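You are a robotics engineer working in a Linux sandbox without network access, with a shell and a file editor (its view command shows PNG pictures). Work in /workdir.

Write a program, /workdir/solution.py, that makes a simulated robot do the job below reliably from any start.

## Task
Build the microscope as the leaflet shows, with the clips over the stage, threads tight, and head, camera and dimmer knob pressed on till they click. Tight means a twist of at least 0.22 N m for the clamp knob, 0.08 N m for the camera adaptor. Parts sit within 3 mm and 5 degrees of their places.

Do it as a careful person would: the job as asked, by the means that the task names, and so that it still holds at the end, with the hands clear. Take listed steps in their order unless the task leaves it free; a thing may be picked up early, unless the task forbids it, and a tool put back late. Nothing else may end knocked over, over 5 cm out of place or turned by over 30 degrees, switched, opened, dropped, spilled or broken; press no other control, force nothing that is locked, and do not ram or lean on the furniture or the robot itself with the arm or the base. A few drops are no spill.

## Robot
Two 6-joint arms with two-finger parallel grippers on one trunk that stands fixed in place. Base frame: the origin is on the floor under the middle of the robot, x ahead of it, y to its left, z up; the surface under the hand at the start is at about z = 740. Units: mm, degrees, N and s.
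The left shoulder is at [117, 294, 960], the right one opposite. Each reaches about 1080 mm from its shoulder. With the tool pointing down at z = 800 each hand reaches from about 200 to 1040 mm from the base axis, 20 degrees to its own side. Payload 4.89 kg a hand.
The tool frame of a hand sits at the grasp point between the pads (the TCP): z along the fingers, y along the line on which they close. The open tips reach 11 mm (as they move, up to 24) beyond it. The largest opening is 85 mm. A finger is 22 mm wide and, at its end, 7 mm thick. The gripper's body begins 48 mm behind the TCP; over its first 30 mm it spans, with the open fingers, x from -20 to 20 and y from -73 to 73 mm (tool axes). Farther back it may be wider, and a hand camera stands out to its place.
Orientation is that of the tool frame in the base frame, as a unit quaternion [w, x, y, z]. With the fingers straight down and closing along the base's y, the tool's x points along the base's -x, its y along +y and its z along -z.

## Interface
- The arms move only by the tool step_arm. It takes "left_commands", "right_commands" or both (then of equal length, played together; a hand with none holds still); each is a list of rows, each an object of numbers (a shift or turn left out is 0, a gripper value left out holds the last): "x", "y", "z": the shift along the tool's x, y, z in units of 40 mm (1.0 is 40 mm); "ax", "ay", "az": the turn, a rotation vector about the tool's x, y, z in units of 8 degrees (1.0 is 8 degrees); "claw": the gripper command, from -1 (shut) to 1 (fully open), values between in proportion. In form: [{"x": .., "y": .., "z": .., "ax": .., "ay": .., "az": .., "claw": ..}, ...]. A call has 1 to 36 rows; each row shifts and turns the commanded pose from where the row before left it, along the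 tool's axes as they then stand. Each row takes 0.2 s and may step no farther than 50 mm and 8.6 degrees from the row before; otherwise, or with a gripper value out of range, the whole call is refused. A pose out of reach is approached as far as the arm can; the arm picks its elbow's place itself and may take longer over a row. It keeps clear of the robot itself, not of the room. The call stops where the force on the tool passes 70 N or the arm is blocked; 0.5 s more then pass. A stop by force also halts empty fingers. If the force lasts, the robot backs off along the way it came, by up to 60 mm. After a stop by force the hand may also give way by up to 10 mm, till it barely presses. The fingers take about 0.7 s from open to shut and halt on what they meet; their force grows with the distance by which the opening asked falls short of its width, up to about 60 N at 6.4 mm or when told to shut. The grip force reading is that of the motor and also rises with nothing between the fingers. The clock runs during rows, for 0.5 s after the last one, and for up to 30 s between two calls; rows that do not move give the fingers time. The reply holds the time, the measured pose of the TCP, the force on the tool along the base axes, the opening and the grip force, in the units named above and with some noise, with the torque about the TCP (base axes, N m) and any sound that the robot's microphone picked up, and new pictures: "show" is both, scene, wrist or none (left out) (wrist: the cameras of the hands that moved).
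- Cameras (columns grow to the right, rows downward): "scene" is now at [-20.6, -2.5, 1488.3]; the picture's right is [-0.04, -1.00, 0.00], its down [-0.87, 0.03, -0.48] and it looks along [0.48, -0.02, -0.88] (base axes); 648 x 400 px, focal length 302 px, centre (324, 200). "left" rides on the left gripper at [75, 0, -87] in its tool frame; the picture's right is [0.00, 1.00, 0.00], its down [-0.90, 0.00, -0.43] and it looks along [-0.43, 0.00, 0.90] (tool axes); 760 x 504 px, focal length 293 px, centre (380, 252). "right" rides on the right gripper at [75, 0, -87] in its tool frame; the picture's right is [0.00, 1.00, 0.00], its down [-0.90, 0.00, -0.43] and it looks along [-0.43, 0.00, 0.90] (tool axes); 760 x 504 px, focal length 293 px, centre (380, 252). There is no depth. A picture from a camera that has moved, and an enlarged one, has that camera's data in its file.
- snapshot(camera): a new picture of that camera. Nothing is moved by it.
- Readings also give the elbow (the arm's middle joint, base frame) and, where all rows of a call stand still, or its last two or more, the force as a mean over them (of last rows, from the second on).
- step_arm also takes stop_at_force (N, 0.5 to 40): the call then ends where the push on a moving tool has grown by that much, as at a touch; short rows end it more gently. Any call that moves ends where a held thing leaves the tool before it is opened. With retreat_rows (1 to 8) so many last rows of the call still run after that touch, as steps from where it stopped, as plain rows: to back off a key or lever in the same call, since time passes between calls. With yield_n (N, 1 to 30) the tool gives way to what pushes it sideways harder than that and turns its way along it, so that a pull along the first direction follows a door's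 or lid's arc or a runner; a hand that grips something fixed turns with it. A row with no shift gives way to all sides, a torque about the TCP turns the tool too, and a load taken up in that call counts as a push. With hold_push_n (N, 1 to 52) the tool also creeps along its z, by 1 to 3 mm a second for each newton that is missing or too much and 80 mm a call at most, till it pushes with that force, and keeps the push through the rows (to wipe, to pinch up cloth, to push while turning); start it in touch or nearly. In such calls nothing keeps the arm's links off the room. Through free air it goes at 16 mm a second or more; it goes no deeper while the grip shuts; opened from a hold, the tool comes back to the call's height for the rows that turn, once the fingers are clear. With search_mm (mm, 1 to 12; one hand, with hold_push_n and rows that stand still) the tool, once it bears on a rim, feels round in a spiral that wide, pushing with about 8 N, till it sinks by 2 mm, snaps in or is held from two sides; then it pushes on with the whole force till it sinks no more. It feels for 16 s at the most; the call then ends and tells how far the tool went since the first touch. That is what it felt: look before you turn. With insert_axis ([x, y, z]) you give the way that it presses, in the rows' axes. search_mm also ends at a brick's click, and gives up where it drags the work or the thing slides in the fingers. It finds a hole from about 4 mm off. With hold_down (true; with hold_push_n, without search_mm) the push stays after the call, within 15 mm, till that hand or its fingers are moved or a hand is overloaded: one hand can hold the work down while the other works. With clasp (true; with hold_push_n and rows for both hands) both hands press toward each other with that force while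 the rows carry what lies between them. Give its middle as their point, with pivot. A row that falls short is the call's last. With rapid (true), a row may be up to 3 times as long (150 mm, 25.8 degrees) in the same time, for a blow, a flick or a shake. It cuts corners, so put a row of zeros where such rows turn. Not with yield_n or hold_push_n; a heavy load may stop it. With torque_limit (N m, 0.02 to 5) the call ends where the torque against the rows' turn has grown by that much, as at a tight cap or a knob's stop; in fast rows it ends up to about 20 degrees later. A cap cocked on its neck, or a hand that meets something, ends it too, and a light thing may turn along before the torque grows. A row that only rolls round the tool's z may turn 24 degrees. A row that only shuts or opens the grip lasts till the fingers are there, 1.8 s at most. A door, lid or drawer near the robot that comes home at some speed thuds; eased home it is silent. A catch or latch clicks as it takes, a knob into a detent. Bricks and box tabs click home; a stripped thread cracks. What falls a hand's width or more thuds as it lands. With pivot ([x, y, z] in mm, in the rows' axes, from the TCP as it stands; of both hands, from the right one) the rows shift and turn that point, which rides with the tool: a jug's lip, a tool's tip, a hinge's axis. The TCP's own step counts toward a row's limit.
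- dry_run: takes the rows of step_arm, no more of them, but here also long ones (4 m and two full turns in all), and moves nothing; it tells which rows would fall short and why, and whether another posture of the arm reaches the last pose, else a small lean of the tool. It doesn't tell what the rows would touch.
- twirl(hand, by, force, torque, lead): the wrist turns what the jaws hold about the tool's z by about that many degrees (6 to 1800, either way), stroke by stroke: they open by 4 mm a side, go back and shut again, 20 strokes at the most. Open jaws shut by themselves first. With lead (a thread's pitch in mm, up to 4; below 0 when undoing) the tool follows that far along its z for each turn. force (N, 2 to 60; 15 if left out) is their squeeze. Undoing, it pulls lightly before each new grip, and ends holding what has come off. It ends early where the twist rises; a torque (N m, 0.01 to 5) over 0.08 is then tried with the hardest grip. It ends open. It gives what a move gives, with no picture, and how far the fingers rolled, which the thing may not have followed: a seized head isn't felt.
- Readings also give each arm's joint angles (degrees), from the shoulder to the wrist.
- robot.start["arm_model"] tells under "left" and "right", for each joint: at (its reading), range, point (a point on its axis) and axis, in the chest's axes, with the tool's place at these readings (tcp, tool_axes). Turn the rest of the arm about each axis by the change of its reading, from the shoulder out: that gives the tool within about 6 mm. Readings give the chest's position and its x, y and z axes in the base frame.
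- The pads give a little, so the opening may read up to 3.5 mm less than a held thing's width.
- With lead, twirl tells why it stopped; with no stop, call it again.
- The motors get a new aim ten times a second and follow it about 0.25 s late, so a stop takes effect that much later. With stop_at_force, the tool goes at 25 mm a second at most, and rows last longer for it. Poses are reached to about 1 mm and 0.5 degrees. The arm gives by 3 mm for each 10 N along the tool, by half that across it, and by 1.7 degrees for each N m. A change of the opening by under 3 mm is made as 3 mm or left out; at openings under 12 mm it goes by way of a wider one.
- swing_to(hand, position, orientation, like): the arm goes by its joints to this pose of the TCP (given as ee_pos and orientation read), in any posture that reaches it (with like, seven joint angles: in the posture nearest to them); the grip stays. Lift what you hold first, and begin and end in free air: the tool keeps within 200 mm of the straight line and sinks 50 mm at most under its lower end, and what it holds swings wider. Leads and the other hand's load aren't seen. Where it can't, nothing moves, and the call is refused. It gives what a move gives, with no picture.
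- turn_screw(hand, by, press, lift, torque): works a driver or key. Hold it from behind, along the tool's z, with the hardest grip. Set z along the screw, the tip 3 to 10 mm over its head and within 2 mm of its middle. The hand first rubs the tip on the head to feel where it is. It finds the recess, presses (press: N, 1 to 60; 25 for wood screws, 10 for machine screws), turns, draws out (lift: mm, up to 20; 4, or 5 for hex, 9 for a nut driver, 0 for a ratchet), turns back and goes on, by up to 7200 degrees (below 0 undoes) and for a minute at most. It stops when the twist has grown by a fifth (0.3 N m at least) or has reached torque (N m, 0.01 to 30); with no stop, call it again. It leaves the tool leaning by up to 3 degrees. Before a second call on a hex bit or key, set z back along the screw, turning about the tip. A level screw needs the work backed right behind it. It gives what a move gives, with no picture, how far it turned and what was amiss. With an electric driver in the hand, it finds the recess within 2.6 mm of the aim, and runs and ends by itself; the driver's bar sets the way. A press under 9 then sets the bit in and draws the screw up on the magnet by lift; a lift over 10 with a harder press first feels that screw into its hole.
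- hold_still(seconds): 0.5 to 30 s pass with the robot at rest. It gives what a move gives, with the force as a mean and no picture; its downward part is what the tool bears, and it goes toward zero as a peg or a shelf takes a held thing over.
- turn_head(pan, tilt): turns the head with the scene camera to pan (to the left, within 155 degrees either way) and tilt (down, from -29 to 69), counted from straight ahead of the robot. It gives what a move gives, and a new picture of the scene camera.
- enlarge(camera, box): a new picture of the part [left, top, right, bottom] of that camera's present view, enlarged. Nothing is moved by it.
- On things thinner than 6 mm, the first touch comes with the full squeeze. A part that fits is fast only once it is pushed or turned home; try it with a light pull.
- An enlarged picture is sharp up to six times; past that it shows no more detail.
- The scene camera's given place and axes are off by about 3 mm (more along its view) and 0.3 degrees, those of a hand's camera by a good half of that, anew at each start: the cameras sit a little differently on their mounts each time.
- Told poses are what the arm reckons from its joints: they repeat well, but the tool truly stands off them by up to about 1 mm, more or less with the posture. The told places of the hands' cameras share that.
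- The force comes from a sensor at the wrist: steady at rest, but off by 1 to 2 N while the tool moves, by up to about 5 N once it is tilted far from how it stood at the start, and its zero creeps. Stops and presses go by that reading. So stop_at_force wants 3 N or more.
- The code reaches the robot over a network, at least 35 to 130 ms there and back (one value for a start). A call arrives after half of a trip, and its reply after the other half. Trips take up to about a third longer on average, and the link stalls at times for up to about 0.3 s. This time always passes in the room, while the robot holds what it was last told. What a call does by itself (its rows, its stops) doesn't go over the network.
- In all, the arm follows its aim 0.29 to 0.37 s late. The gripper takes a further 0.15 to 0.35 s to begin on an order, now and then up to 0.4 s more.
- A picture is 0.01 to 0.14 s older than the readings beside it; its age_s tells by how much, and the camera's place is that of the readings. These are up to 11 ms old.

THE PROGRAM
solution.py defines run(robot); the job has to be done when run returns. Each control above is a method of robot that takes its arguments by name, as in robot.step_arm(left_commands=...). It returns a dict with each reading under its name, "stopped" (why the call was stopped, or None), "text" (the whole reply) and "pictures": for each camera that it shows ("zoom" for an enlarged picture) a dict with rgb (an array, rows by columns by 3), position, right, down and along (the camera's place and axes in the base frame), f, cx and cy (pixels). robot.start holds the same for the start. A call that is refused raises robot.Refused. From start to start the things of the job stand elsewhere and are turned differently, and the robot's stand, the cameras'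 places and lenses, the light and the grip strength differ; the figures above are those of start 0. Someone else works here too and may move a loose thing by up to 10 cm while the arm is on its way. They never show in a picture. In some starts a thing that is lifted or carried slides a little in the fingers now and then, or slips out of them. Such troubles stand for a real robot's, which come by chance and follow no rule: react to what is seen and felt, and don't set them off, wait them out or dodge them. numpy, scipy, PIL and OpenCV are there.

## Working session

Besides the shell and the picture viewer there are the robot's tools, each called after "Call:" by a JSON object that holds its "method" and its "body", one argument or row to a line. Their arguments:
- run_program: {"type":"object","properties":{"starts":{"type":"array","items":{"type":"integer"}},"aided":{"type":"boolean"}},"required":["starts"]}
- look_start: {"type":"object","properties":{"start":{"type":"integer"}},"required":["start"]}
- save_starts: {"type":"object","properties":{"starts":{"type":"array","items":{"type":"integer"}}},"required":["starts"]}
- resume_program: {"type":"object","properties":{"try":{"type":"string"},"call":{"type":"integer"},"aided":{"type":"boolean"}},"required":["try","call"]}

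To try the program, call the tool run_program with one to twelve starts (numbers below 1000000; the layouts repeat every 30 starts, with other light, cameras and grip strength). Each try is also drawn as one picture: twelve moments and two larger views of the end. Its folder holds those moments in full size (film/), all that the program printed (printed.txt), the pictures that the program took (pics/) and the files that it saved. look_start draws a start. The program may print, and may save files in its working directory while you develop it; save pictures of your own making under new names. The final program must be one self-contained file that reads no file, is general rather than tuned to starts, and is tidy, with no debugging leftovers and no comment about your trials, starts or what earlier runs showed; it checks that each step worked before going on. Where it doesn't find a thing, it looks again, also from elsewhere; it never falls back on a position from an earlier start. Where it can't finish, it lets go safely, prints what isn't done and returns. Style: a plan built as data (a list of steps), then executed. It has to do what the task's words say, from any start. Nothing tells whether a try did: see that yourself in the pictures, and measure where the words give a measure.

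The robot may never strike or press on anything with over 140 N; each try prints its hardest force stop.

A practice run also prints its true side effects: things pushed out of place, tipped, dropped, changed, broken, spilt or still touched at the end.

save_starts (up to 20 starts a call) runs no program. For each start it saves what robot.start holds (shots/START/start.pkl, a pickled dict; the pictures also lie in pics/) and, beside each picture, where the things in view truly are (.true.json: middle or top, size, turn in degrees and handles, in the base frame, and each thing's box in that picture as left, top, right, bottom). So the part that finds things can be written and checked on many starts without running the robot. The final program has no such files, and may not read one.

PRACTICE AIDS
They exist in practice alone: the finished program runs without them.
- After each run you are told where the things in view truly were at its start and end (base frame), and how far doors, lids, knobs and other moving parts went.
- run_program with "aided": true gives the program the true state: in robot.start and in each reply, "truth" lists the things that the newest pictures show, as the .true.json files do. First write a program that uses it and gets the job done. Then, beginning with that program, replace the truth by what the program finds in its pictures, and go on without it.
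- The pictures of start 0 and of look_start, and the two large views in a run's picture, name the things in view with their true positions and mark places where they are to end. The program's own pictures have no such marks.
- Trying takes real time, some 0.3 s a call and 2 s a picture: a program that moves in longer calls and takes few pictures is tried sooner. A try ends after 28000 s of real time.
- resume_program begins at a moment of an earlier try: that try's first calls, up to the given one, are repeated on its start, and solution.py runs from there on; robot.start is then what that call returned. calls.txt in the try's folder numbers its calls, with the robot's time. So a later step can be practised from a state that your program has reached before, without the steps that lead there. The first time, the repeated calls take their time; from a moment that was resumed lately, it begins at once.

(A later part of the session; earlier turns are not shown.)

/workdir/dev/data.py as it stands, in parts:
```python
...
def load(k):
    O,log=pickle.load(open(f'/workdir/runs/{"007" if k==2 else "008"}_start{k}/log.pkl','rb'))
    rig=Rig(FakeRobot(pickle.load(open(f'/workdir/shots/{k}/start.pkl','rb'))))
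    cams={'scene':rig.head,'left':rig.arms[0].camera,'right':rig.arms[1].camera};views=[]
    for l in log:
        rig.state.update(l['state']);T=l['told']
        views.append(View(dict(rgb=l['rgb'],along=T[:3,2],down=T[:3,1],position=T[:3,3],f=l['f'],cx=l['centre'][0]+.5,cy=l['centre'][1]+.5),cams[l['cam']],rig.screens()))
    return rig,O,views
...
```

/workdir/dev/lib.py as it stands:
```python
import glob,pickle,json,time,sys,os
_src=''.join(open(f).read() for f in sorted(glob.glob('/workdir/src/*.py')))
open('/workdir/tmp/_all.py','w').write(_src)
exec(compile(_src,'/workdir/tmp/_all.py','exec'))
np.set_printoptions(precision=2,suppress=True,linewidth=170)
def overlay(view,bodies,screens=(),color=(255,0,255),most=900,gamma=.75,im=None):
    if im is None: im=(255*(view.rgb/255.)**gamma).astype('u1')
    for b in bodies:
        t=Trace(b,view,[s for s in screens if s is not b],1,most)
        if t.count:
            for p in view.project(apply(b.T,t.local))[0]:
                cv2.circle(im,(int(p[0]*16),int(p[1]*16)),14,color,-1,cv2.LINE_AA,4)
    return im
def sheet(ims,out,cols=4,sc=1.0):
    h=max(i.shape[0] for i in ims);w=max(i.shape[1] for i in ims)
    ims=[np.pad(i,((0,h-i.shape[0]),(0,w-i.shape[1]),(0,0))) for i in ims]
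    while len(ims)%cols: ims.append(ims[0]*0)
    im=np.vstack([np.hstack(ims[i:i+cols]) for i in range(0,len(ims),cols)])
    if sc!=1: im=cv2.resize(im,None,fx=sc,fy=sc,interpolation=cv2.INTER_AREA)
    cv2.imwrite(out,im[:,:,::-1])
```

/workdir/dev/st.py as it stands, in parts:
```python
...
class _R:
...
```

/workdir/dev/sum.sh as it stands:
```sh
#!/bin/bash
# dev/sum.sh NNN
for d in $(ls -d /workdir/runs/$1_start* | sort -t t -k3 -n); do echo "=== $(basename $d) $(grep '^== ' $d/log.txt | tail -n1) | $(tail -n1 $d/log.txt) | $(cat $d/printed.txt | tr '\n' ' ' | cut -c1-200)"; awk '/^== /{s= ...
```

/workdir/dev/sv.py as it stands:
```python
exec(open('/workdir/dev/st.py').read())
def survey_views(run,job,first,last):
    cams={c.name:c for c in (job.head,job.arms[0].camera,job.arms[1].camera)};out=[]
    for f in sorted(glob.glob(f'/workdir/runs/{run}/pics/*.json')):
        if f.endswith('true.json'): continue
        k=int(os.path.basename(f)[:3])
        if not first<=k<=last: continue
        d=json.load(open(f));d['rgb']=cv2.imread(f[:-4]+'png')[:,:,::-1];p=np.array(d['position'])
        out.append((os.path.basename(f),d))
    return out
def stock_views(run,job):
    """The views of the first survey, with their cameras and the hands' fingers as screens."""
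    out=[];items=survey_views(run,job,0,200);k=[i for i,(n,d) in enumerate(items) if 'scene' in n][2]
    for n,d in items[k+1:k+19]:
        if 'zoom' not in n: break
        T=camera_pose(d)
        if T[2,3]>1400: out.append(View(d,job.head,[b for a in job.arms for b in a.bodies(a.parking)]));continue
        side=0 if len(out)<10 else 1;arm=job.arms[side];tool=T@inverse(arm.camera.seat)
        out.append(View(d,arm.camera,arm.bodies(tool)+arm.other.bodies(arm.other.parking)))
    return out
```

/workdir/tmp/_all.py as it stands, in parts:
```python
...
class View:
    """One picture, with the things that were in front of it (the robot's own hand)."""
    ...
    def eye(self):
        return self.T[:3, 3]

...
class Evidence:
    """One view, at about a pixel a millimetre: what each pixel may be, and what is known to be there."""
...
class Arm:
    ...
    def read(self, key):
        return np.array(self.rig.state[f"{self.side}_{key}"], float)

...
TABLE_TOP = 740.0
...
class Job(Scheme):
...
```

Call:
{"method": "run_program", "body": {
  "starts": [10,18,7,39,44,33],
  "aided": true
}}

```text
start 10: the program ran to its end; ended at 2256 s after 925 calls; force stops 0; side effects: none; picture: runs/018_start10/film.png
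truly, at the start (base frame, mm): stage plate middle [262.0, 171.0, 756.0], turned 161.0 degrees; stage clip middle [549.0, 355.0, 756.0], turned -74.0 degrees; stage clip middle [310.0, 282.0, 756.0], turned 3.0 degrees; long spacer middle [360.0, 200.0, 770.0], turned -90.0 degrees; short spacer middle [435.0, 200.0, 758.0], turned -90.0 degrees; ring light middle [407.0, 275.0, 764.0], turned -77.0 degrees; focus arm middle [434.0, 388.0, 768.0], turned -115.0 degrees; column washer middle [520.0, 210.0, 754.0], turned 16.0 degrees; zoom body middle [341.0, -56.0, 787.0], turned -50.0 degrees; eye tube middle [442.0, -68.0, 769.0], turned 15.0 degrees; eyepiece middle [259.0, 17.0, 768.0], turned -134.0 degrees; eye cup middle [284.0, -136.0, 759.0], turned 106.0 degrees; eye tube middle [408.0, -272.0, 754.0], turned 172.0 degrees; eyepiece middle [591.0, -84.0, 768.0], turned -55.0 degrees; eye cup middle [232.0, -195.0, 759.0], turned -132.0 degrees; dimmer knob middle [200.0, -117.0, 750.0], turned -96.0 degrees
truly, at the end (base frame, mm): stage plate middle [395.0, 75.0, 774.0], turned 164.0 degrees; stage clip middle [413.0, 40.0, 776.0], turned 27.0 degrees; stage clip middle [412.0, 111.0, 776.0], turned 152.0 degrees; long spacer middle [490.0, 75.0, 792.0], turned -90.0 degrees; short spacer middle [490.0, 75.0, 848.0], turned -90.0 degrees; ring light middle [436.0, 75.0, 826.0], turned -90.0 degrees; focus arm middle [438.0, 75.0, 874.0], turned -90.0 degrees; column washer middle [491.0, 75.0, 896.0], turned 19.0 degrees; zoom body middle [395.0, 69.0, 871.0], turned -90.0 degrees; eye tube middle [378.0, 109.0, 941.0], turned 12.0 degrees; eyepiece middle [378.0, 109.0, 963.0], turned -136.0 degrees; eye cup middle [378.0, 109.0, 982.0], turned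 100.0 degrees; eye tube middle [379.0, 40.0, 941.0], turned 76.0 degrees; eyepiece middle [379.0, 40.0, 963.0], turned -56.0 degrees; eye cup middle [379.0, 41.0, 982.0], turned -105.0 degrees; dimmer knob middle [340.0, 25.0, 780.0], turned 61.0 degrees
The microscope is built.

start 18: the program ran to its end; ended at 29 s after 20 calls; force stops 0; side effects: none; picture: runs/018_start18/film.png
truly, at the start (base frame, mm): stage plate middle [290.0, 127.0, 756.0], turned -152.0 degrees; stage clip middle [390.0, 266.0, 756.0], turned 30.0 degrees; stage clip middle [413.0, 100.0, 756.0], turned -137.0 degrees; long spacer middle [372.0, -201.0, 770.0], turned 86.0 degrees; short spacer middle [488.0, 87.0, 758.0], turned 165.0 degrees; ring light middle [516.0, 180.0, 764.0], turned -90.0 degrees; focus arm middle [517.0, 253.0, 768.0], turned -90.0 degrees; column washer middle [560.0, 100.0, 754.0], turned -90.0 degrees; zoom body middle [289.0, 24.0, 787.0], turned 138.0 degrees; eye tube middle [433.0, -165.0, 769.0], turned -10.0 degrees; eyepiece middle [478.0, -146.0, 768.0], turned 174.0 degrees; eye cup middle [465.0, -220.0, 759.0], turned -151.0 degrees; eye tube middle [337.0, -134.0, 769.0], turned 50.0 degrees; eyepiece middle [277.0, -225.0, 768.0], turned 179.0 degrees; eye cup middle [276.0, -168.0, 759.0], turned -142.0 degrees; dimmer knob middle [294.0, -350.0, 752.0], turned -15.0 degrees
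truly, at the end (base frame, mm): stage plate middle [290.0, 127.0, 756.0], turned -152.0 degrees; stage clip middle [390.0, 266.0, 756.0], turned 30.0 degrees; stage clip middle [413.0, 100.0, 756.0], turned -137.0 degrees; long spacer middle [372.0, -201.0, 770.0], turned 86.0 degrees; short spacer middle [488.0, 87.0, 758.0], turned 165.0 degrees; ring light middle [516.0, 180.0, 764.0], turned -90.0 degrees; focus arm middle [517.0, 253.0, 768.0], turned -90.0 degrees; column washer middle [560.0, 100.0, 754.0], turned -90.0 degrees; zoom body middle [289.0, 24.0, 787.0], turned 138.0 degrees; eye tube middle [433.0, -165.0, 769.0], turned -10.0 degrees; eyepiece middle [478.0, -146.0, 768.0], turned 174.0 degrees; eye cup middle [465.0, -220.0, 759.0], turned -151.0 degrees; eye tube middle [337.0, -134.0, 769.0], turned 50.0 degrees; eyepiece middle [277.0, -225.0, 768.0], turned 179.0 degrees; eye cup middle [276.0, -168.0, 759.0], turned -142.0 degrees; dimmer knob middle [294.0, -350.0, 752.0], turned -15.0 degrees
Stopped: the microscope's base is not to be seen. Not done: dimmer knob, stage plate, left stage clip, right stage clip, long spacer, ring light, short spacer, focus arm, column washer, clamp knob, zoom body, head, camera adaptor, camera, left eye tube, right eye tube, left eyepiece, right eyepiece, left eye cup, right eye cup.

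start 7: the program ran to its end; ended at 2958 s after 1259 calls; force stops 0; side effects: ms camera on the floor; picture: runs/018_start7/film.png
truly, at the start (base frame, mm): stage plate middle [380.0, 110.0, 756.0], turned -90.0 degrees; stage clip middle [421.0, 243.0, 756.0], turned -21.0 degrees; stage clip middle [437.0, 204.0, 756.0], turned 6.0 degrees; long spacer middle [462.0, 143.0, 770.0], turned -95.0 degrees; short spacer middle [314.0, 132.0, 756.0], turned -173.0 degrees; ring light middle [566.0, 180.0, 764.0], turned -90.0 degrees; focus arm middle [551.0, 266.0, 768.0], turned 78.0 degrees; column washer middle [610.0, 100.0, 754.0], turned -90.0 degrees; zoom body middle [445.0, -171.0, 787.0], turned -90.0 degrees; eye tube middle [546.0, -302.0, 769.0], turned -82.0 degrees; eyepiece middle [420.0, -245.0, 770.0], turned -90.0 degrees; eye cup middle [360.0, -210.0, 759.0], turned -90.0 degrees; eye tube middle [520.0, -208.0, 769.0], turned 143.0 degrees; eyepiece middle [390.0, -385.0, 753.0], turned 13.0 degrees; eye cup middle [360.0, -280.0, 759.0], turned -90.0 degrees; dimmer knob middle [340.0, -132.0, 757.0], turned 117.0 degrees
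truly, at the end (base frame, mm): stage plate middle [495.0, -25.0, 774.0], turned -88.0 degrees; stage clip middle [513.0, -60.0, 776.0], turned 25.0 degrees; stage clip middle [507.0, 14.0, 776.0], turned 131.0 degrees; long spacer middle [590.0, -25.0, 792.0], turned -90.0 degrees; short spacer middle [590.0, -25.0, 848.0], turned -180.0 degrees; ring light middle [536.0, -25.0, 826.0], turned -90.0 degrees; focus arm middle [538.0, -25.0, 874.0], turned -90.0 degrees; column washer middle [591.0, -25.0, 896.0], turned -84.0 degrees; zoom body middle [495.0, -30.0, 871.0], turned -89.0 degrees; eye tube middle [546.0, -302.0, 769.0], turned -82.0 degrees; eyepiece middle [420.0, -245.0, 770.0], turned -90.0 degrees; eye cup middle [360.0, -210.0, 759.0], turned -90.0 degrees; eye tube middle [520.0, -208.0, 769.0], turned 143.0 degrees; eyepiece middle [390.0, -385.0, 753.0], turned 13.0 degrees; eye cup middle [360.0, -280.0, 759.0], turned -90.0 degrees; dimmer knob middle [440.0, -75.0, 780.0], turned 115.0 degrees
Stopped: no camera is to be seen. Not done: camera, left eye tube, right eye tube, left eyepiece, right eyepiece, left eye cup, right eye cup.

start 39: the program ran to its end; ended at 1865 s after 745 calls; force stops 0; side effects: none; picture: runs/018_start39/film.png
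truly, at the start (base frame, mm): stage plate middle [308.0, 86.0, 756.0], turned 94.0 degrees; stage clip middle [273.0, 229.0, 755.0], turned -78.0 degrees; stage clip middle [354.0, 191.0, 756.0], turned -47.0 degrees; long spacer middle [483.0, -220.0, 770.0], turned -38.0 degrees; short spacer middle [279.0, 154.0, 758.0], turned 30.0 degrees; ring light middle [516.0, 130.0, 764.0], turned -90.0 degrees; focus arm middle [532.0, 225.0, 768.0], turned 70.0 degrees; column washer middle [560.0, 50.0, 754.0], turned -90.0 degrees; zoom body middle [308.0, -41.0, 787.0], turned 93.0 degrees; eye tube middle [323.0, -380.0, 769.0], turned 135.0 degrees; eyepiece middle [504.0, -336.0, 768.0], turned -65.0 degrees; eye cup middle [479.0, -280.0, 759.0], turned -119.0 degrees; eye tube middle [651.0, -346.0, 769.0], turned -110.0 degrees; eyepiece middle [416.0, -186.0, 768.0], turned 148.0 degrees; eye cup middle [310.0, -330.0, 759.0], turned -90.0 degrees; dimmer knob middle [388.0, -257.0, 757.0], turned 39.0 degrees
truly, at the end (base frame, mm): stage plate middle [445.0, -75.0, 774.0], turned 89.0 degrees; stage clip middle [463.0, -110.0, 776.0], turned 28.0 degrees; stage clip middle [463.0, -40.0, 776.0], turned 152.0 degrees; long spacer middle [540.0, -75.0, 792.0], turned 0.0 degrees; short spacer middle [540.0, -75.0, 848.0], turned 0.0 degrees; ring light middle [486.0, -75.0, 826.0], turned -90.0 degrees; focus arm middle [488.0, -75.0, 874.0], turned -90.0 degrees; column washer middle [541.0, -74.0, 896.0], turned -93.0 degrees; zoom body middle [445.0, -80.0, 871.0], turned -90.0 degrees; eye tube middle [429.0, -41.0, 941.0], turned 136.0 degrees; eyepiece middle [429.0, -109.0, 963.0], turned -64.0 degrees; eye cup middle [429.0, -41.0, 982.0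], turned -116.0 degrees; eye tube middle [428.0, -109.0, 941.0], turned -111.0 degrees; eyepiece middle [429.0, -41.0, 963.0], turned 159.0 degrees; eye cup middle [429.0, -109.0, 982.0], turned -90.0 degrees; dimmer knob middle [390.0, -125.0, 780.0], turned 46.0 degrees
The microscope is built.

start 44: the program ran to its end; ended at 1950 s after 908 calls; force stops 0; side effects: none; picture: runs/018_start44/film.png
truly, at the start (base frame, mm): stage plate middle [444.0, 172.0, 756.0], turned -117.0 degrees; stage clip middle [384.0, 272.0, 756.0], turned -79.0 degrees; stage clip middle [454.0, 242.0, 756.0], turned -75.0 degrees; long spacer middle [372.0, 23.0, 770.0], turned 19.0 degrees; short spacer middle [525.0, 149.0, 758.0], turned -162.0 degrees; ring light middle [642.0, 342.0, 764.0], turned -167.0 degrees; focus arm middle [504.0, 326.0, 768.0], turned -65.0 degrees; column washer middle [625.0, 154.0, 754.0], turned 154.0 degrees; zoom body middle [495.0, -120.0, 787.0], turned -90.0 degrees; eye tube middle [416.0, -90.0, 769.0], turned 143.0 degrees; eyepiece middle [718.0, -256.0, 768.0], turned -167.0 degrees; eye cup middle [558.0, -287.0, 759.0], turned 160.0 degrees; eye tube middle [410.0, -323.0, 754.0], turned 17.0 degrees; eyepiece middle [498.0, -284.0, 768.0], turned -111.0 degrees; eye cup middle [363.0, -217.0, 756.0], turned 154.0 degrees; dimmer knob middle [563.0, -127.0, 757.0], turned 59.0 degrees
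truly, at the end (base frame, mm): stage plate middle [545.0, 25.0, 774.0], turned -112.0 degrees; stage clip middle [563.0, -10.0, 776.0], turned 25.0 degrees; stage clip middle [563.0, 60.0, 776.0], turned 153.0 degrees; long spacer middle [640.0, 25.0, 792.0], turned 0.0 degrees; short spacer middle [640.0, 25.0, 848.0], turned 180.0 degrees; ring light middle [587.0, 25.0, 826.0], turned -90.0 degrees; focus arm middle [588.0, 25.0, 874.0], turned -90.0 degrees; column washer middle [641.0, 25.0, 896.0], turned 155.0 degrees; zoom body middle [545.0, 20.0, 871.0], turned -90.0 degrees; eye tube middle [529.0, 60.0, 941.0], turned 150.0 degrees; eyepiece middle [529.0, -9.0, 963.0], turned -168.0 degrees; eye cup middle [533.0, -6.0, 985.0], turned -160.0 degrees; eye tube middle [529.0, -8.0, 941.0], turned 74.0 degrees; eyepiece middle [529.0, 60.0, 963.0], turned -112.0 degrees; eye cup middle [529.0, 60.0, 982.0], turned 154.0 degrees; dimmer knob middle [490.0, -25.0, 780.0], turned 52.0 degrees
Stopped: 'int' object has no attribute 'T'. Not done: right eye cup.

start 33: the program ran to its end; ended at 2009 s after 881 calls; force stops 0; side effects: none; picture: runs/018_start33/film.png
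truly, at the start (base frame, mm): stage plate middle [379.0, 60.0, 756.0], turned 166.0 degrees; stage clip middle [380.0, 264.0, 746.0], turned 40.0 degrees; stage clip middle [498.0, 191.0, 756.0], turned -179.0 degrees; long spacer middle [389.0, -19.0, 770.0], turned -119.0 degrees; short spacer middle [628.0, 41.0, 758.0], turned -72.0 degrees; ring light middle [616.0, 130.0, 764.0], turned -90.0 degrees; focus arm middle [630.0, 244.0, 768.0], turned 47.0 degrees; column washer middle [506.0, 98.0, 754.0], turned -143.0 degrees; zoom body middle [403.0, -112.0, 787.0], turned 61.0 degrees; eye tube middle [725.0, -315.0, 769.0], turned 6.0 degrees; eyepiece middle [625.0, -327.0, 768.0], turned 9.0 degrees; eye cup middle [362.0, -355.0, 756.0], turned 161.0 degrees; eye tube middle [394.0, -280.0, 769.0], turned 160.0 degrees; eyepiece middle [460.0, -437.0, 753.0], turned 15.0 degrees; eye cup middle [486.0, -216.0, 759.0], turned 149.0 degrees; dimmer knob middle [556.0, -255.0, 757.0], turned 98.0 degrees
truly, at the end (base frame, mm): stage plate middle [545.0, -75.0, 774.0], turned 163.0 degrees; stage clip middle [563.0, -110.0, 776.0], turned 27.0 degrees; stage clip middle [562.0, -39.0, 776.0], turned 153.0 degrees; long spacer middle [640.0, -75.0, 792.0], turned -90.0 degrees; short spacer middle [640.0, -75.0, 848.0], turned -90.0 degrees; ring light middle [586.0, -75.0, 826.0], turned -90.0 degrees; focus arm middle [588.0, -75.0, 874.0], turned -90.0 degrees; column washer middle [640.0, -75.0, 896.0], turned -140.0 degrees; zoom body middle [545.0, -81.0, 871.0], turned -90.0 degrees; eye tube middle [529.0, -109.0, 941.0], turned 55.0 degrees; eyepiece middle [530.0, -41.0, 963.0], turned -144.0 degrees; eye cup middle [529.0, -109.0, 982.0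], turned 175.0 degrees; eye tube middle [529.0, -41.0, 941.0], turned 153.0 degrees; eyepiece middle [529.0, -109.0, 963.0], turned 51.0 degrees; eye cup middle [530.0, -41.0, 982.0], turned 146.0 degrees; dimmer knob middle [490.0, -125.0, 780.0], turned 98.0 degrees
The microscope is built.
```

```bash
cd /workdir; W=170 bash dev/sum.sh 018; cat runs/018_start18/log.txt; awk '/^== 19 /{f=1} f' runs/018_start44/log.txt | grep -v "track\|line up" | cut -c1-230 | head -70
```

```text
=== 018_start7 == 13 camera call 513 t 1341 real 2188 | end real 3760 cpu 629 587 MB | Stopped: no camera is to be seen. Not done: camera, left eye tube, right eye tube, left eyepiece, right eyepiece, left eye cup, right eye cup. 
  [] stock 20 of 20 t 118 [('camera adaptor', 646, -290, 762, 90), ('short spacer', 312, 131, 755, 28), ('eyepiece', 388, -385, 752, 90), ('stage clip', 437, 202, 757, 95
  [2]   # 159 step_arm | the right forearm leant on something, up to 17 N / heard: thud / hardest press of base, trunk or arm so far: 33 N
  [2] 362s TROUBLE the right hand was held up on its way
  [11]   # 432 step_arm | heard: thud / hardest press of base, trunk or arm so far: 33 N / stopped in row 7 (right hand): the held thing left the tool; the commanded pose
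  [11] 1109s TROUBLE the head slipped out of the right hand
  [13] stock 6 of 7 t 1508 [('eyepiece', 388, -384, 752, 91)] ['scrap tray', 'tube rack', 'head rack', 'clip rack', 'eyepiece rack']
  [13] stock 6 of 7 t 1637 [('eyepiece', 388, -384, 752, 91)] ['scrap tray', 'tube rack', 'head rack', 'clip rack', 'eyepiece rack']
  [13] stock 6 of 7 t 1767 [('eyepiece', 388, -385, 751, 91)] ['scrap tray', 'tube rack', 'head rack', 'clip rack', 'eyepiece rack']
  [13] stock 6 of 7 t 1899 [('eyepiece', 388, -385, 751, 90)] ['scrap tray', 'tube rack', 'head rack', 'clip rack', 'eyepiece rack']
  [13] stock 6 of 7 t 2031 [('eyepiece', 388, -385, 752, 90)] ['scrap tray', 'tube rack', 'head rack', 'clip rack', 'eyepiece rack']
  [13] stock 6 of 7 t 2165 [('eyepiece', 388, -384, 752, 90)] ['scrap tray', 'tube rack', 'head rack', 'clip rack', 'eyepiece rack']
  [13] 2165s TROUBLE no camera is to be seen
  [13] stock 6 of 7 t 2291 [('eyepiece', 388, -385, 752, 89)] ['scrap tray', 'tube rack', 'head rack', 'clip rack', 'eyepiece rack']
  [13] stock 6 of 7 t 2414 [('eyepiece', 388, -385, 752, 90)] ['scrap tray', 'tube rack', 'head rack', 'clip rack', 'eyepiece rack']
  [13] stock 6 of 7 t 2542 [('eyepiece', 388, -384, 752, 92)] ['scrap tray', 'tube rack', 'head rack', 'clip rack', 'eyepiece rack']
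  [13] stock 6 of 7 t 2676 [('eyepiece', 388, -384, 752, 91)] ['scrap tray', 'tube rack', 'head rack', 'clip rack', 'eyepiece rack']
  [13] stock 6 of 7 t 2814 [('eyepiece', 388, -384, 752, 92)] ['scrap tray', 'tube rack', 'head rack', 'clip rack', 'eyepiece rack']
  [13] stock 6 of 7 t 2944 [('eyepiece', 388, -384, 752, 90)] ['scrap tray', 'tube rack', 'head rack', 'clip rack', 'eyepiece rack']
  [13] 2944s TROUBLE no camera is to be seen
=== 018_start10 == 19 right eye cup call 895 t 2183 real 3496 | end real 3621 cpu 342 578 MB | The microscope is built. 
  [] stock 20 of 20 t 151 [('camera adaptor', 590, -189, 762, 91), ('eye tube', 409, -271, 753, 82), ('stage clip', 309, 282, 755, 84), ('stage clip', 548, 355, 754, 81),
  [0] 162s TROUBLE there is no room to take the dimmer knob
  [0] 204s TROUBLE there is no room to take the dimmer knob
  [0] 285s TROUBLE the dimmer knob is no longer where it was
  [0] 298s TROUBLE the dimmer knob is no longer where it was
  [0] stock 20 of 20 t 438 [('camera adaptor', 591, -189, 762, 91), ('eye tube', 409, -272, 753, 80), ('stage clip', 309, 282, 755, 86), ('stage clip', 547, 355, 758, 84)
  [3] 882s TROUBLE the stage clip is no longer where it was
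=== 018_start18  | end real 30 cpu 3 247 MB | Stopped: the microscope's base is not to be seen. Not done: dimmer knob, stage plate, left stage clip, right stage clip, long spacer, ring light, short spacer, focus arm, column washer, clamp knob, zo
  [] 13s prepare the microscope's base is not to be seen
  [] 21s prepare the microscope's base is not to be seen
  [] 29s prepare the microscope's base is not to be seen
  [] 29s TROUBLE the microscope's base is not to be seen
=== 018_start33 == 19 right eye cup call 847 t 1935 real 2943 | end real 3052 cpu 229 531 MB | The microscope is built. 
  [] stock 20 of 20 t 152 [('camera adaptor', 753, -262, 762, 92), ('eye cup', 363, -354, 754, 28), ('eyepiece', 461, -436, 751, 88), ('stage clip', 498, 192, 755, 91), (
  [2] 258s TROUBLE the stage clip is no longer where it was
  [7]LAY [0, -1, 0.03] 17.84
  [9]LAY [1, 0, 0] 10.05
  [11]LAY [1, 0, 0] 8.96
  [11] 1182s TROUBLE the head slipped out of the right hand
  [15] 1545s TROUBLE the eye tube slipped out of the right hand
  [16] 1699s TROUBLE the eyepiece slipped out of the right hand
=== 018_start39 == 19 right eye cup call 712 t 1775 real 2897 | end real 3130 cpu 221 521 MB | The microscope is built. 
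  [] stock 20 of 20 t 119 [('camera adaptor', 662, -292, 763, 87), ('stage clip', 272, 228, 753, 93), ('stage clip', 353, 190, 756, 89)] ['scrap tray', 'head rack', 'tube
  [3] 428s TROUBLE the fingers met something on their way to the stage clip
  [10] 1083s TROUBLE the left hand was held up on its way
=== 018_start44 == 19 right eye cup call 729 t 1753 real 2830 | end real 3093 cpu 302 522 MB | Stopped: 'int' object has no attribute 'T'. Not done: right eye cup. 
  [] stock 20 of 20 t 116 [('focus arm', 503, 325, 758, 172), ('eye cup', 363, -215, 755, 31), ('camera adaptor', 754, -356, 753, 89), ('eye tube', 409, -322, 752, 80), (
  [5]LAY [-0.11, -0.99, 0] 16.19
  [10]LAY [0.98, 0, 0.21] 15.43
  [13]LAY [1, 0, 0] 8.63
  [19] 1796s TROUBLE the eye cup slipped out of the right hand
  [19] 1814s TROUBLE 'int' object has no attribute 'T'
  [19]AttributeError: 'int' object has no attribute 'T'
  [19] 1824s TROUBLE 'int' object has no attribute 'T'
  [19]AttributeError: 'int' object has no attribute 'T'
  [19] 1833s TROUBLE 'int' object has no attribute 'T'
  [19]AttributeError: 'int' object has no attribute 'T'
  [19] 1843s TROUBLE 'int' object has no attribute 'T'
  [19]AttributeError: 'int' object has no attribute 'T'
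  [19] 1853s TROUBLE 'int' object has no attribute 'T'
  [19]AttributeError: 'int' object has no attribute 'T'
  [19] 1862s TROUBLE 'int' object has no attribute 'T'
  [19]AttributeError: 'int' object has no attribute 'T'
  [19] 1871s TROUBLE 'int' object has no attribute 'T'
  [19]AttributeError: 'int' object has no attribute 'T'
  [19] 1881s TROUBLE 'int' object has no attribute 'T'
  [19]AttributeError: 'int' object has no attribute 'T'
  [19] 1890s TROUBLE 'int' object has no attribute 'T'
  [19]AttributeError: 'int' object has no attribute 'T'
  [19] 1898s TROUBLE 'int' object has no attribute 'T'
  [19]AttributeError: 'int' object has no attribute 'T'
  [19] 1907s TROUBLE 'int' object has no attribute 'T'
  [19]AttributeError: 'int' object has no attribute 'T'
  [19] 1916s TROUBLE 'int' object has no attribute 'T'
  [19]AttributeError: 'int' object has no attribute 'T'
  [19] 1926s TROUBLE 'int' object has no attribute 'T'
  [19]AttributeError: 'int' object has no attribute 'T'
  [19] 1934s TROUBLE 'int' object has no attribute 'T'
  [19]AttributeError: 'int' object has no attribute 'T'
  [19] 1944s TROUBLE 'int' object has no attribute 'T'
 13s prepare the microscope's base is not to be seen
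 21s prepare the microscope's base is not to be seen
 29s prepare the microscope's base is not to be seen
 29s TROUBLE the microscope's base is not to be seen
end real 30 cpu 3 247 MB
== 19 right eye cup call 729 t 1753 real 2830
 1767s inspect True [ 558.1 -286.2  758.8] 0.50 ERR [ 0.1  0.8 -0.2] tilt 1 0 [97]
 1767s move right w 35 open 49.00 cost 4.94 slants [1. 0.] tip [0.  0.  6.1] cam -172 to [528.  -9. 972.] 0
 1771s hover 0.60 [-0.01  0.07 -0.09] 0.15 ERR [ 0.   0.9 -0.3] tilt 1 0 [98]
 1776s grip 30.40 35 4.6 [ 1.3 -0.4  1.3]
 1789s load [0.12, 0.12, 0.14, 0.14, 0.19, 0.12, 0.21, 0.22, 0.1, 0.09, 0.08, 0.1] 377 [-1.12 -0.15 -2.37] [-0.42  0.31 -0.24] ERR [-2.1  0.1 -2.9] tilt 1 1 PRIOR [-1.   0.2 -0.6] [99]
 1795s touch 4.73 8.70 [ 1.5 -0.6 -0.1]
   # 751 step_arm 14 | stopped in row 3 (right hand): the held thing left the tool; the commanded pose is now the measured one
 1796s TROUBLE the eye cup slipped out of the right hand
 1800s check [0.12, 0.11, 0.09] 526 [ 0.44 -0.01  1.92] [-0.09  0.24  0.02] lean 0.15 4.49 ERR [-3.5 -1.1 -1.7] tilt 0 29 [100]
 1810s check [0.09, 0.1, 0.08] 290 [-0.    0.09  0.67] [-0.09  0.06 -0.  ] lean 0.11 5.12 ERR [-4.5 -0.6 -2.9] tilt 0 29 [101]
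 1814s check [0.11, 0.1, 0.11] 247 [ 0.24 -0.07  0.38] [ 0.02  0.07 -0.01] lean 0.16 5.24 ERR [-4.3 -1.2 -3.2] tilt 0 29 [102]
 1814s TROUBLE 'int' object has no attribute 'T'
Traceback (most recent call last):
  File "solution.py", line 2754, in do
    if self.advance(step):
       ~~~~~~~~~~~~^^^^^^
  File "solution.py", line 2704, in advance
    self.inspect(step)
    ~~~~~~~~~~~~^^^^^^
  File "solution.py", line 2404, in inspect
    if self.part is not None and self.examine(self.part, views):
                                 ~~~~~~~~~~~~^^^^^^^^^^^^^^^^^^
  File "solution.py", line 2391, in examine
    seen = self.recognise(part, views)
  File "solution.py", line 1971, in recognise
    guesses = [search.polish(part)]
               ~~~~~~~~~~~~~^^^^^^
  File "solution.py", line 1343, in polish
    poses, scores = self.climb(shape, np.array(starts * 2), np.geomspace(5, 2, 5), 16, 48)
                    ~~~~~~~~~~^^^^^^^^^^^^^^^^^^^^^^^^^^^^^^^^^^^^^^^^^^^^^^^^^^^^^^^^^^^^
  File "solution.py", line 1317, in climb
    scores = self.marks(shape, flat, samples)[0]
             ~~~~~~~~~~^^^^^^^^^^^^^^^^^^^^^^
  File "solution.py", line 1224, in marks
    shown, colour, edges = sum(evidence.judge(aspects_of(shape), poses, samples) for evidence in self.evidence).T
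                           ^^^^^^^^^^^^^^^^^^^^^^^^^^^^^^^^^^^^^^^^^^^^^^^^^^^^^^^^^^^^^^^^^^^^^^^^^^^^^^^^^^^^^^
AttributeError: 'int' object has no attribute 'T'

 1814s check [0.12, 0.1, 0.1] 247 [ 0.29 -0.1   0.4 ] [ 0.01  0.07 -0.01] lean 0.15 5.55 ERR [-4.3 -1.2 -3.2] tilt 0 29 [103]
 1820s check [0.08, 0.1, 0.08] 288 [-0.13  0.09  5.31] [-0.01 -0.21  0.  ] lean 0.11 4.03 ERR [-4.5 -0.6  1.7] tilt 0 29 [104]
 1824s check [0.11, 0.1, 0.11] 247 [0.11 0.1  0.48] [-0.04  0.06  0.01] lean 0.15 5.23 ERR [-4.4 -1.3 -3.1] tilt 0 29 [105]
 1824s TROUBLE 'int' object has no attribute 'T'
Traceback (most recent call last):
  File "solution.py", line 2754, in do
    if self.advance(step):
       ~~~~~~~~~~~~^^^^^^
  File "solution.py", line 2704, in advance
    self.inspect(step)
    ~~~~~~~~~~~~^^^^^^
  File "solution.py", line 2404, in inspect
    if self.part is not None and self.examine(self.part, views):
                                 ~~~~~~~~~~~~^^^^^^^^^^^^^^^^^^
  File "solution.py", line 2391, in examine
    seen = self.recognise(part, views)
  File "solution.py", line 1971, in recognise
    guesses = [search.polish(part)]
               ~~~~~~~~~~~~~^^^^^^
  File "solution.py", line 1343, in polish
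    poses, scores = self.climb(shape, np.array(starts * 2), np.geomspace(5, 2, 5), 16, 48)
                    ~~~~~~~~~~^^^^^^^^^^^^^^^^^^^^^^^^^^^^^^^^^^^^^^^^^^^^^^^^^^^^^^^^^^^^
  File "solution.py", line 1317, in climb
    scores = self.marks(shape, flat, samples)[0]
             ~~~~~~~~~~^^^^^^^^^^^^^^^^^^^^^^
  File "solution.py", line 1224, in marks
    shown, colour, edges = sum(evidence.judge(aspects_of(shape), poses, samples) for evidence in self.evidence).T
                           ^^^^^^^^^^^^^^^^^^^^^^^^^^^^^^^^^^^^^^^^^^^^^^^^^^^^^^^^^^^^^^^^^^^^^^^^^^^^^^^^^^^^^^
AttributeError: 'int' object has no attribute 'T'

 1824s check [0.11, 0.1, 0.1] 246 [ 0.24 -0.1   0.35] [ 0.02  0.07 -0.03] lean 0.17 5.62 ERR [-4.3 -1.5 -3.2] tilt 0 29 [106]
```

```bash
cd /workdir; export OMP_NUM_THREADS=1; ls runs/018_start18/pics | head -30; python - <<'E'
exec(open('/workdir/dev/lib.py').read())
fs=sorted(glob.glob('runs/018_start18/pics/0*_scene.png'))[1:3]+sorted(glob.glob('runs/018_start18/pics/0*_zoom.png'))[:2]
print(fs);sheet([cv2.imread(f)[:,:,::-1] for f in fs],'tmp/a.png',2)
E
```

```text
000_left.json
000_left.png
000_right.json
000_right.png
000_scene.json
000_scene.png
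006_scene.json
006_scene.png
007_scene.json
007_scene.png
008_scene.json
008_scene.png
009_scene.json
009_scene.png
012_scene.json
012_scene.png
013_scene.json
013_scene.png
014_scene.json
014_scene.png
015_scene.json
015_scene.png
018_scene.json
018_scene.png
019_scene.json
019_scene.png
020_scene.json
020_scene.png
021_scene.json
021_scene.png
['runs/018_start18/pics/006_scene.png', 'runs/018_start18/pics/007_scene.png']
```

View /workdir/tmp/a.png

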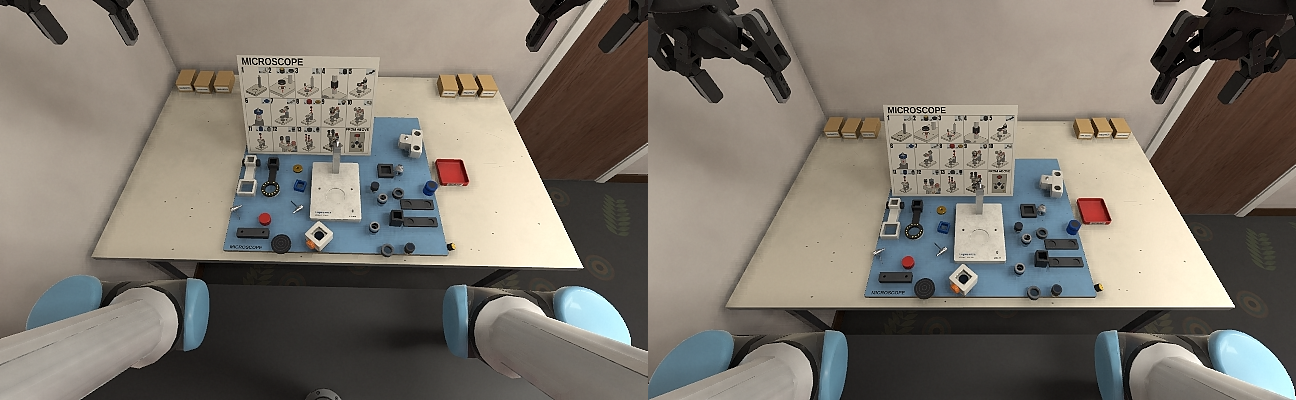

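```bash
cd /workdir; export OMP_NUM_THREADS=1; ls shots; python - <<'E'
exec(open('/workdir/dev/sv.py').read())
job=Job(_R(pickle.load(open('runs/018_start18/start.pkl','rb'))))
n,d=survey_views('018_start18',job,6,6)[0]
v=View(d,job.head,[]);e=Evidence(v,TABLE_TOP)
print(job.head.tint,np.exp(job.head.tint)-12,e.mat.sum())
t=np.log(v.rgb.astype(float)+12);p=t[225:245,345:365].reshape(-1,3).mean(0);print(p,p[2]-p[0],p[1]-p[0],p[2]-p[1])
im=v.rgb.copy();m=cv2.resize(e.mat.astype('u1'),im.shape[1::-1])>0;im[m]=(255,0,255);sheet([im],'tmp/a.png',1,1.5)
blue = cv2.morphologyEx(e.mat.astype(np.uint8), cv2.MORPH_OPEN, np.ones((2, 2)))
labels = cv2.connectedComponents(cv2.dilate(blue, np.ones((5, 5))))[1] * blue
for label in np.argsort(-np.bincount(labels[labels > 0], minlength=1))[:3]:
    rays = e.rays(np.flatnonzero(labels == label));points = v.eye + rays * ((TABLE_TOP + 10 - v.eye[2]) / rays[:, 2:])
    print(cv2.minAreaRect(points[:, :2].astype(np.float32)))
E
```

```text
0
1
10
11
12
13
14
15
16
17
18
19
2
3
4
5
6
7
8
9
[4.65 4.89 5.01] [ 93.03 121.14 138.37] 19687
[4.74 4.97 5.1 ] 0.3651011228153891 0.2330219734203176 0.13207914939507148
((536.318359375, -179.53720092773438), (355.716552734375, 544.7420654296875), 87.9046630859375)
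((442.66070556640625, 135.57308959960938), (296.6846618652344, 346.8072814941406), 89.2984848022461)
((131.6637725830078, 658.6757202148438), (103.94751739501953, 162.36314392089844), 18.733461380004883)
```

View /workdir/tmp/a.png

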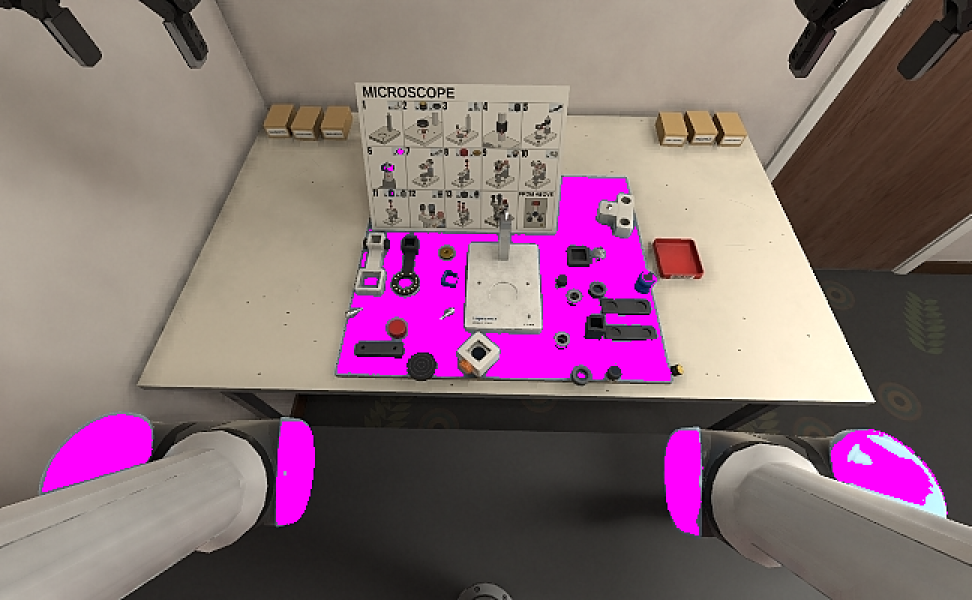

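```bash
cd /workdir && ls && cat tmp/cfg.json && wc -l src/*.py && ls runs 2>/dev/null | tail -30
```

```text
dev
pics
runs
shots
solution.py
src
start0
tile.py
tmp
{"bail":3600,"troubles":16,"lay":{"44":[[5,[-0.11,-0.99,0]],[10,[0.98,0,0.21]],[13,[1,0,0]]],"33":[[7,[0,-1,0.03]],[11,[1,0,0]],[9,[1,0,0]]]}}
   113 src/a_geo.py
   339 src/b_shape.py
   102 src/c_kit.py
   141 src/d_arm.py
   207 src/e_view.py
   482 src/f_find.py
   304 src/g_motion.py
   301 src/h_bench.py
   207 src/i_grasp.py
    53 src/j_plan.py
    94 src/k_job.py
   484 src/l_job.py
  2827 total
014_start4
014_start5
014_start6
014_start7
014_start8
014_start9
015_start1
015_start2
015_start4
015_start5
015_start6
015_start7
016_start10
016_start11
016_start12
016_start7
016_start8
016_start9
017_start10
017_start14
017_start15
017_start16
017_start17
017_start7
018_start10
018_start18
018_start33
018_start39
018_start44
018_start7
```

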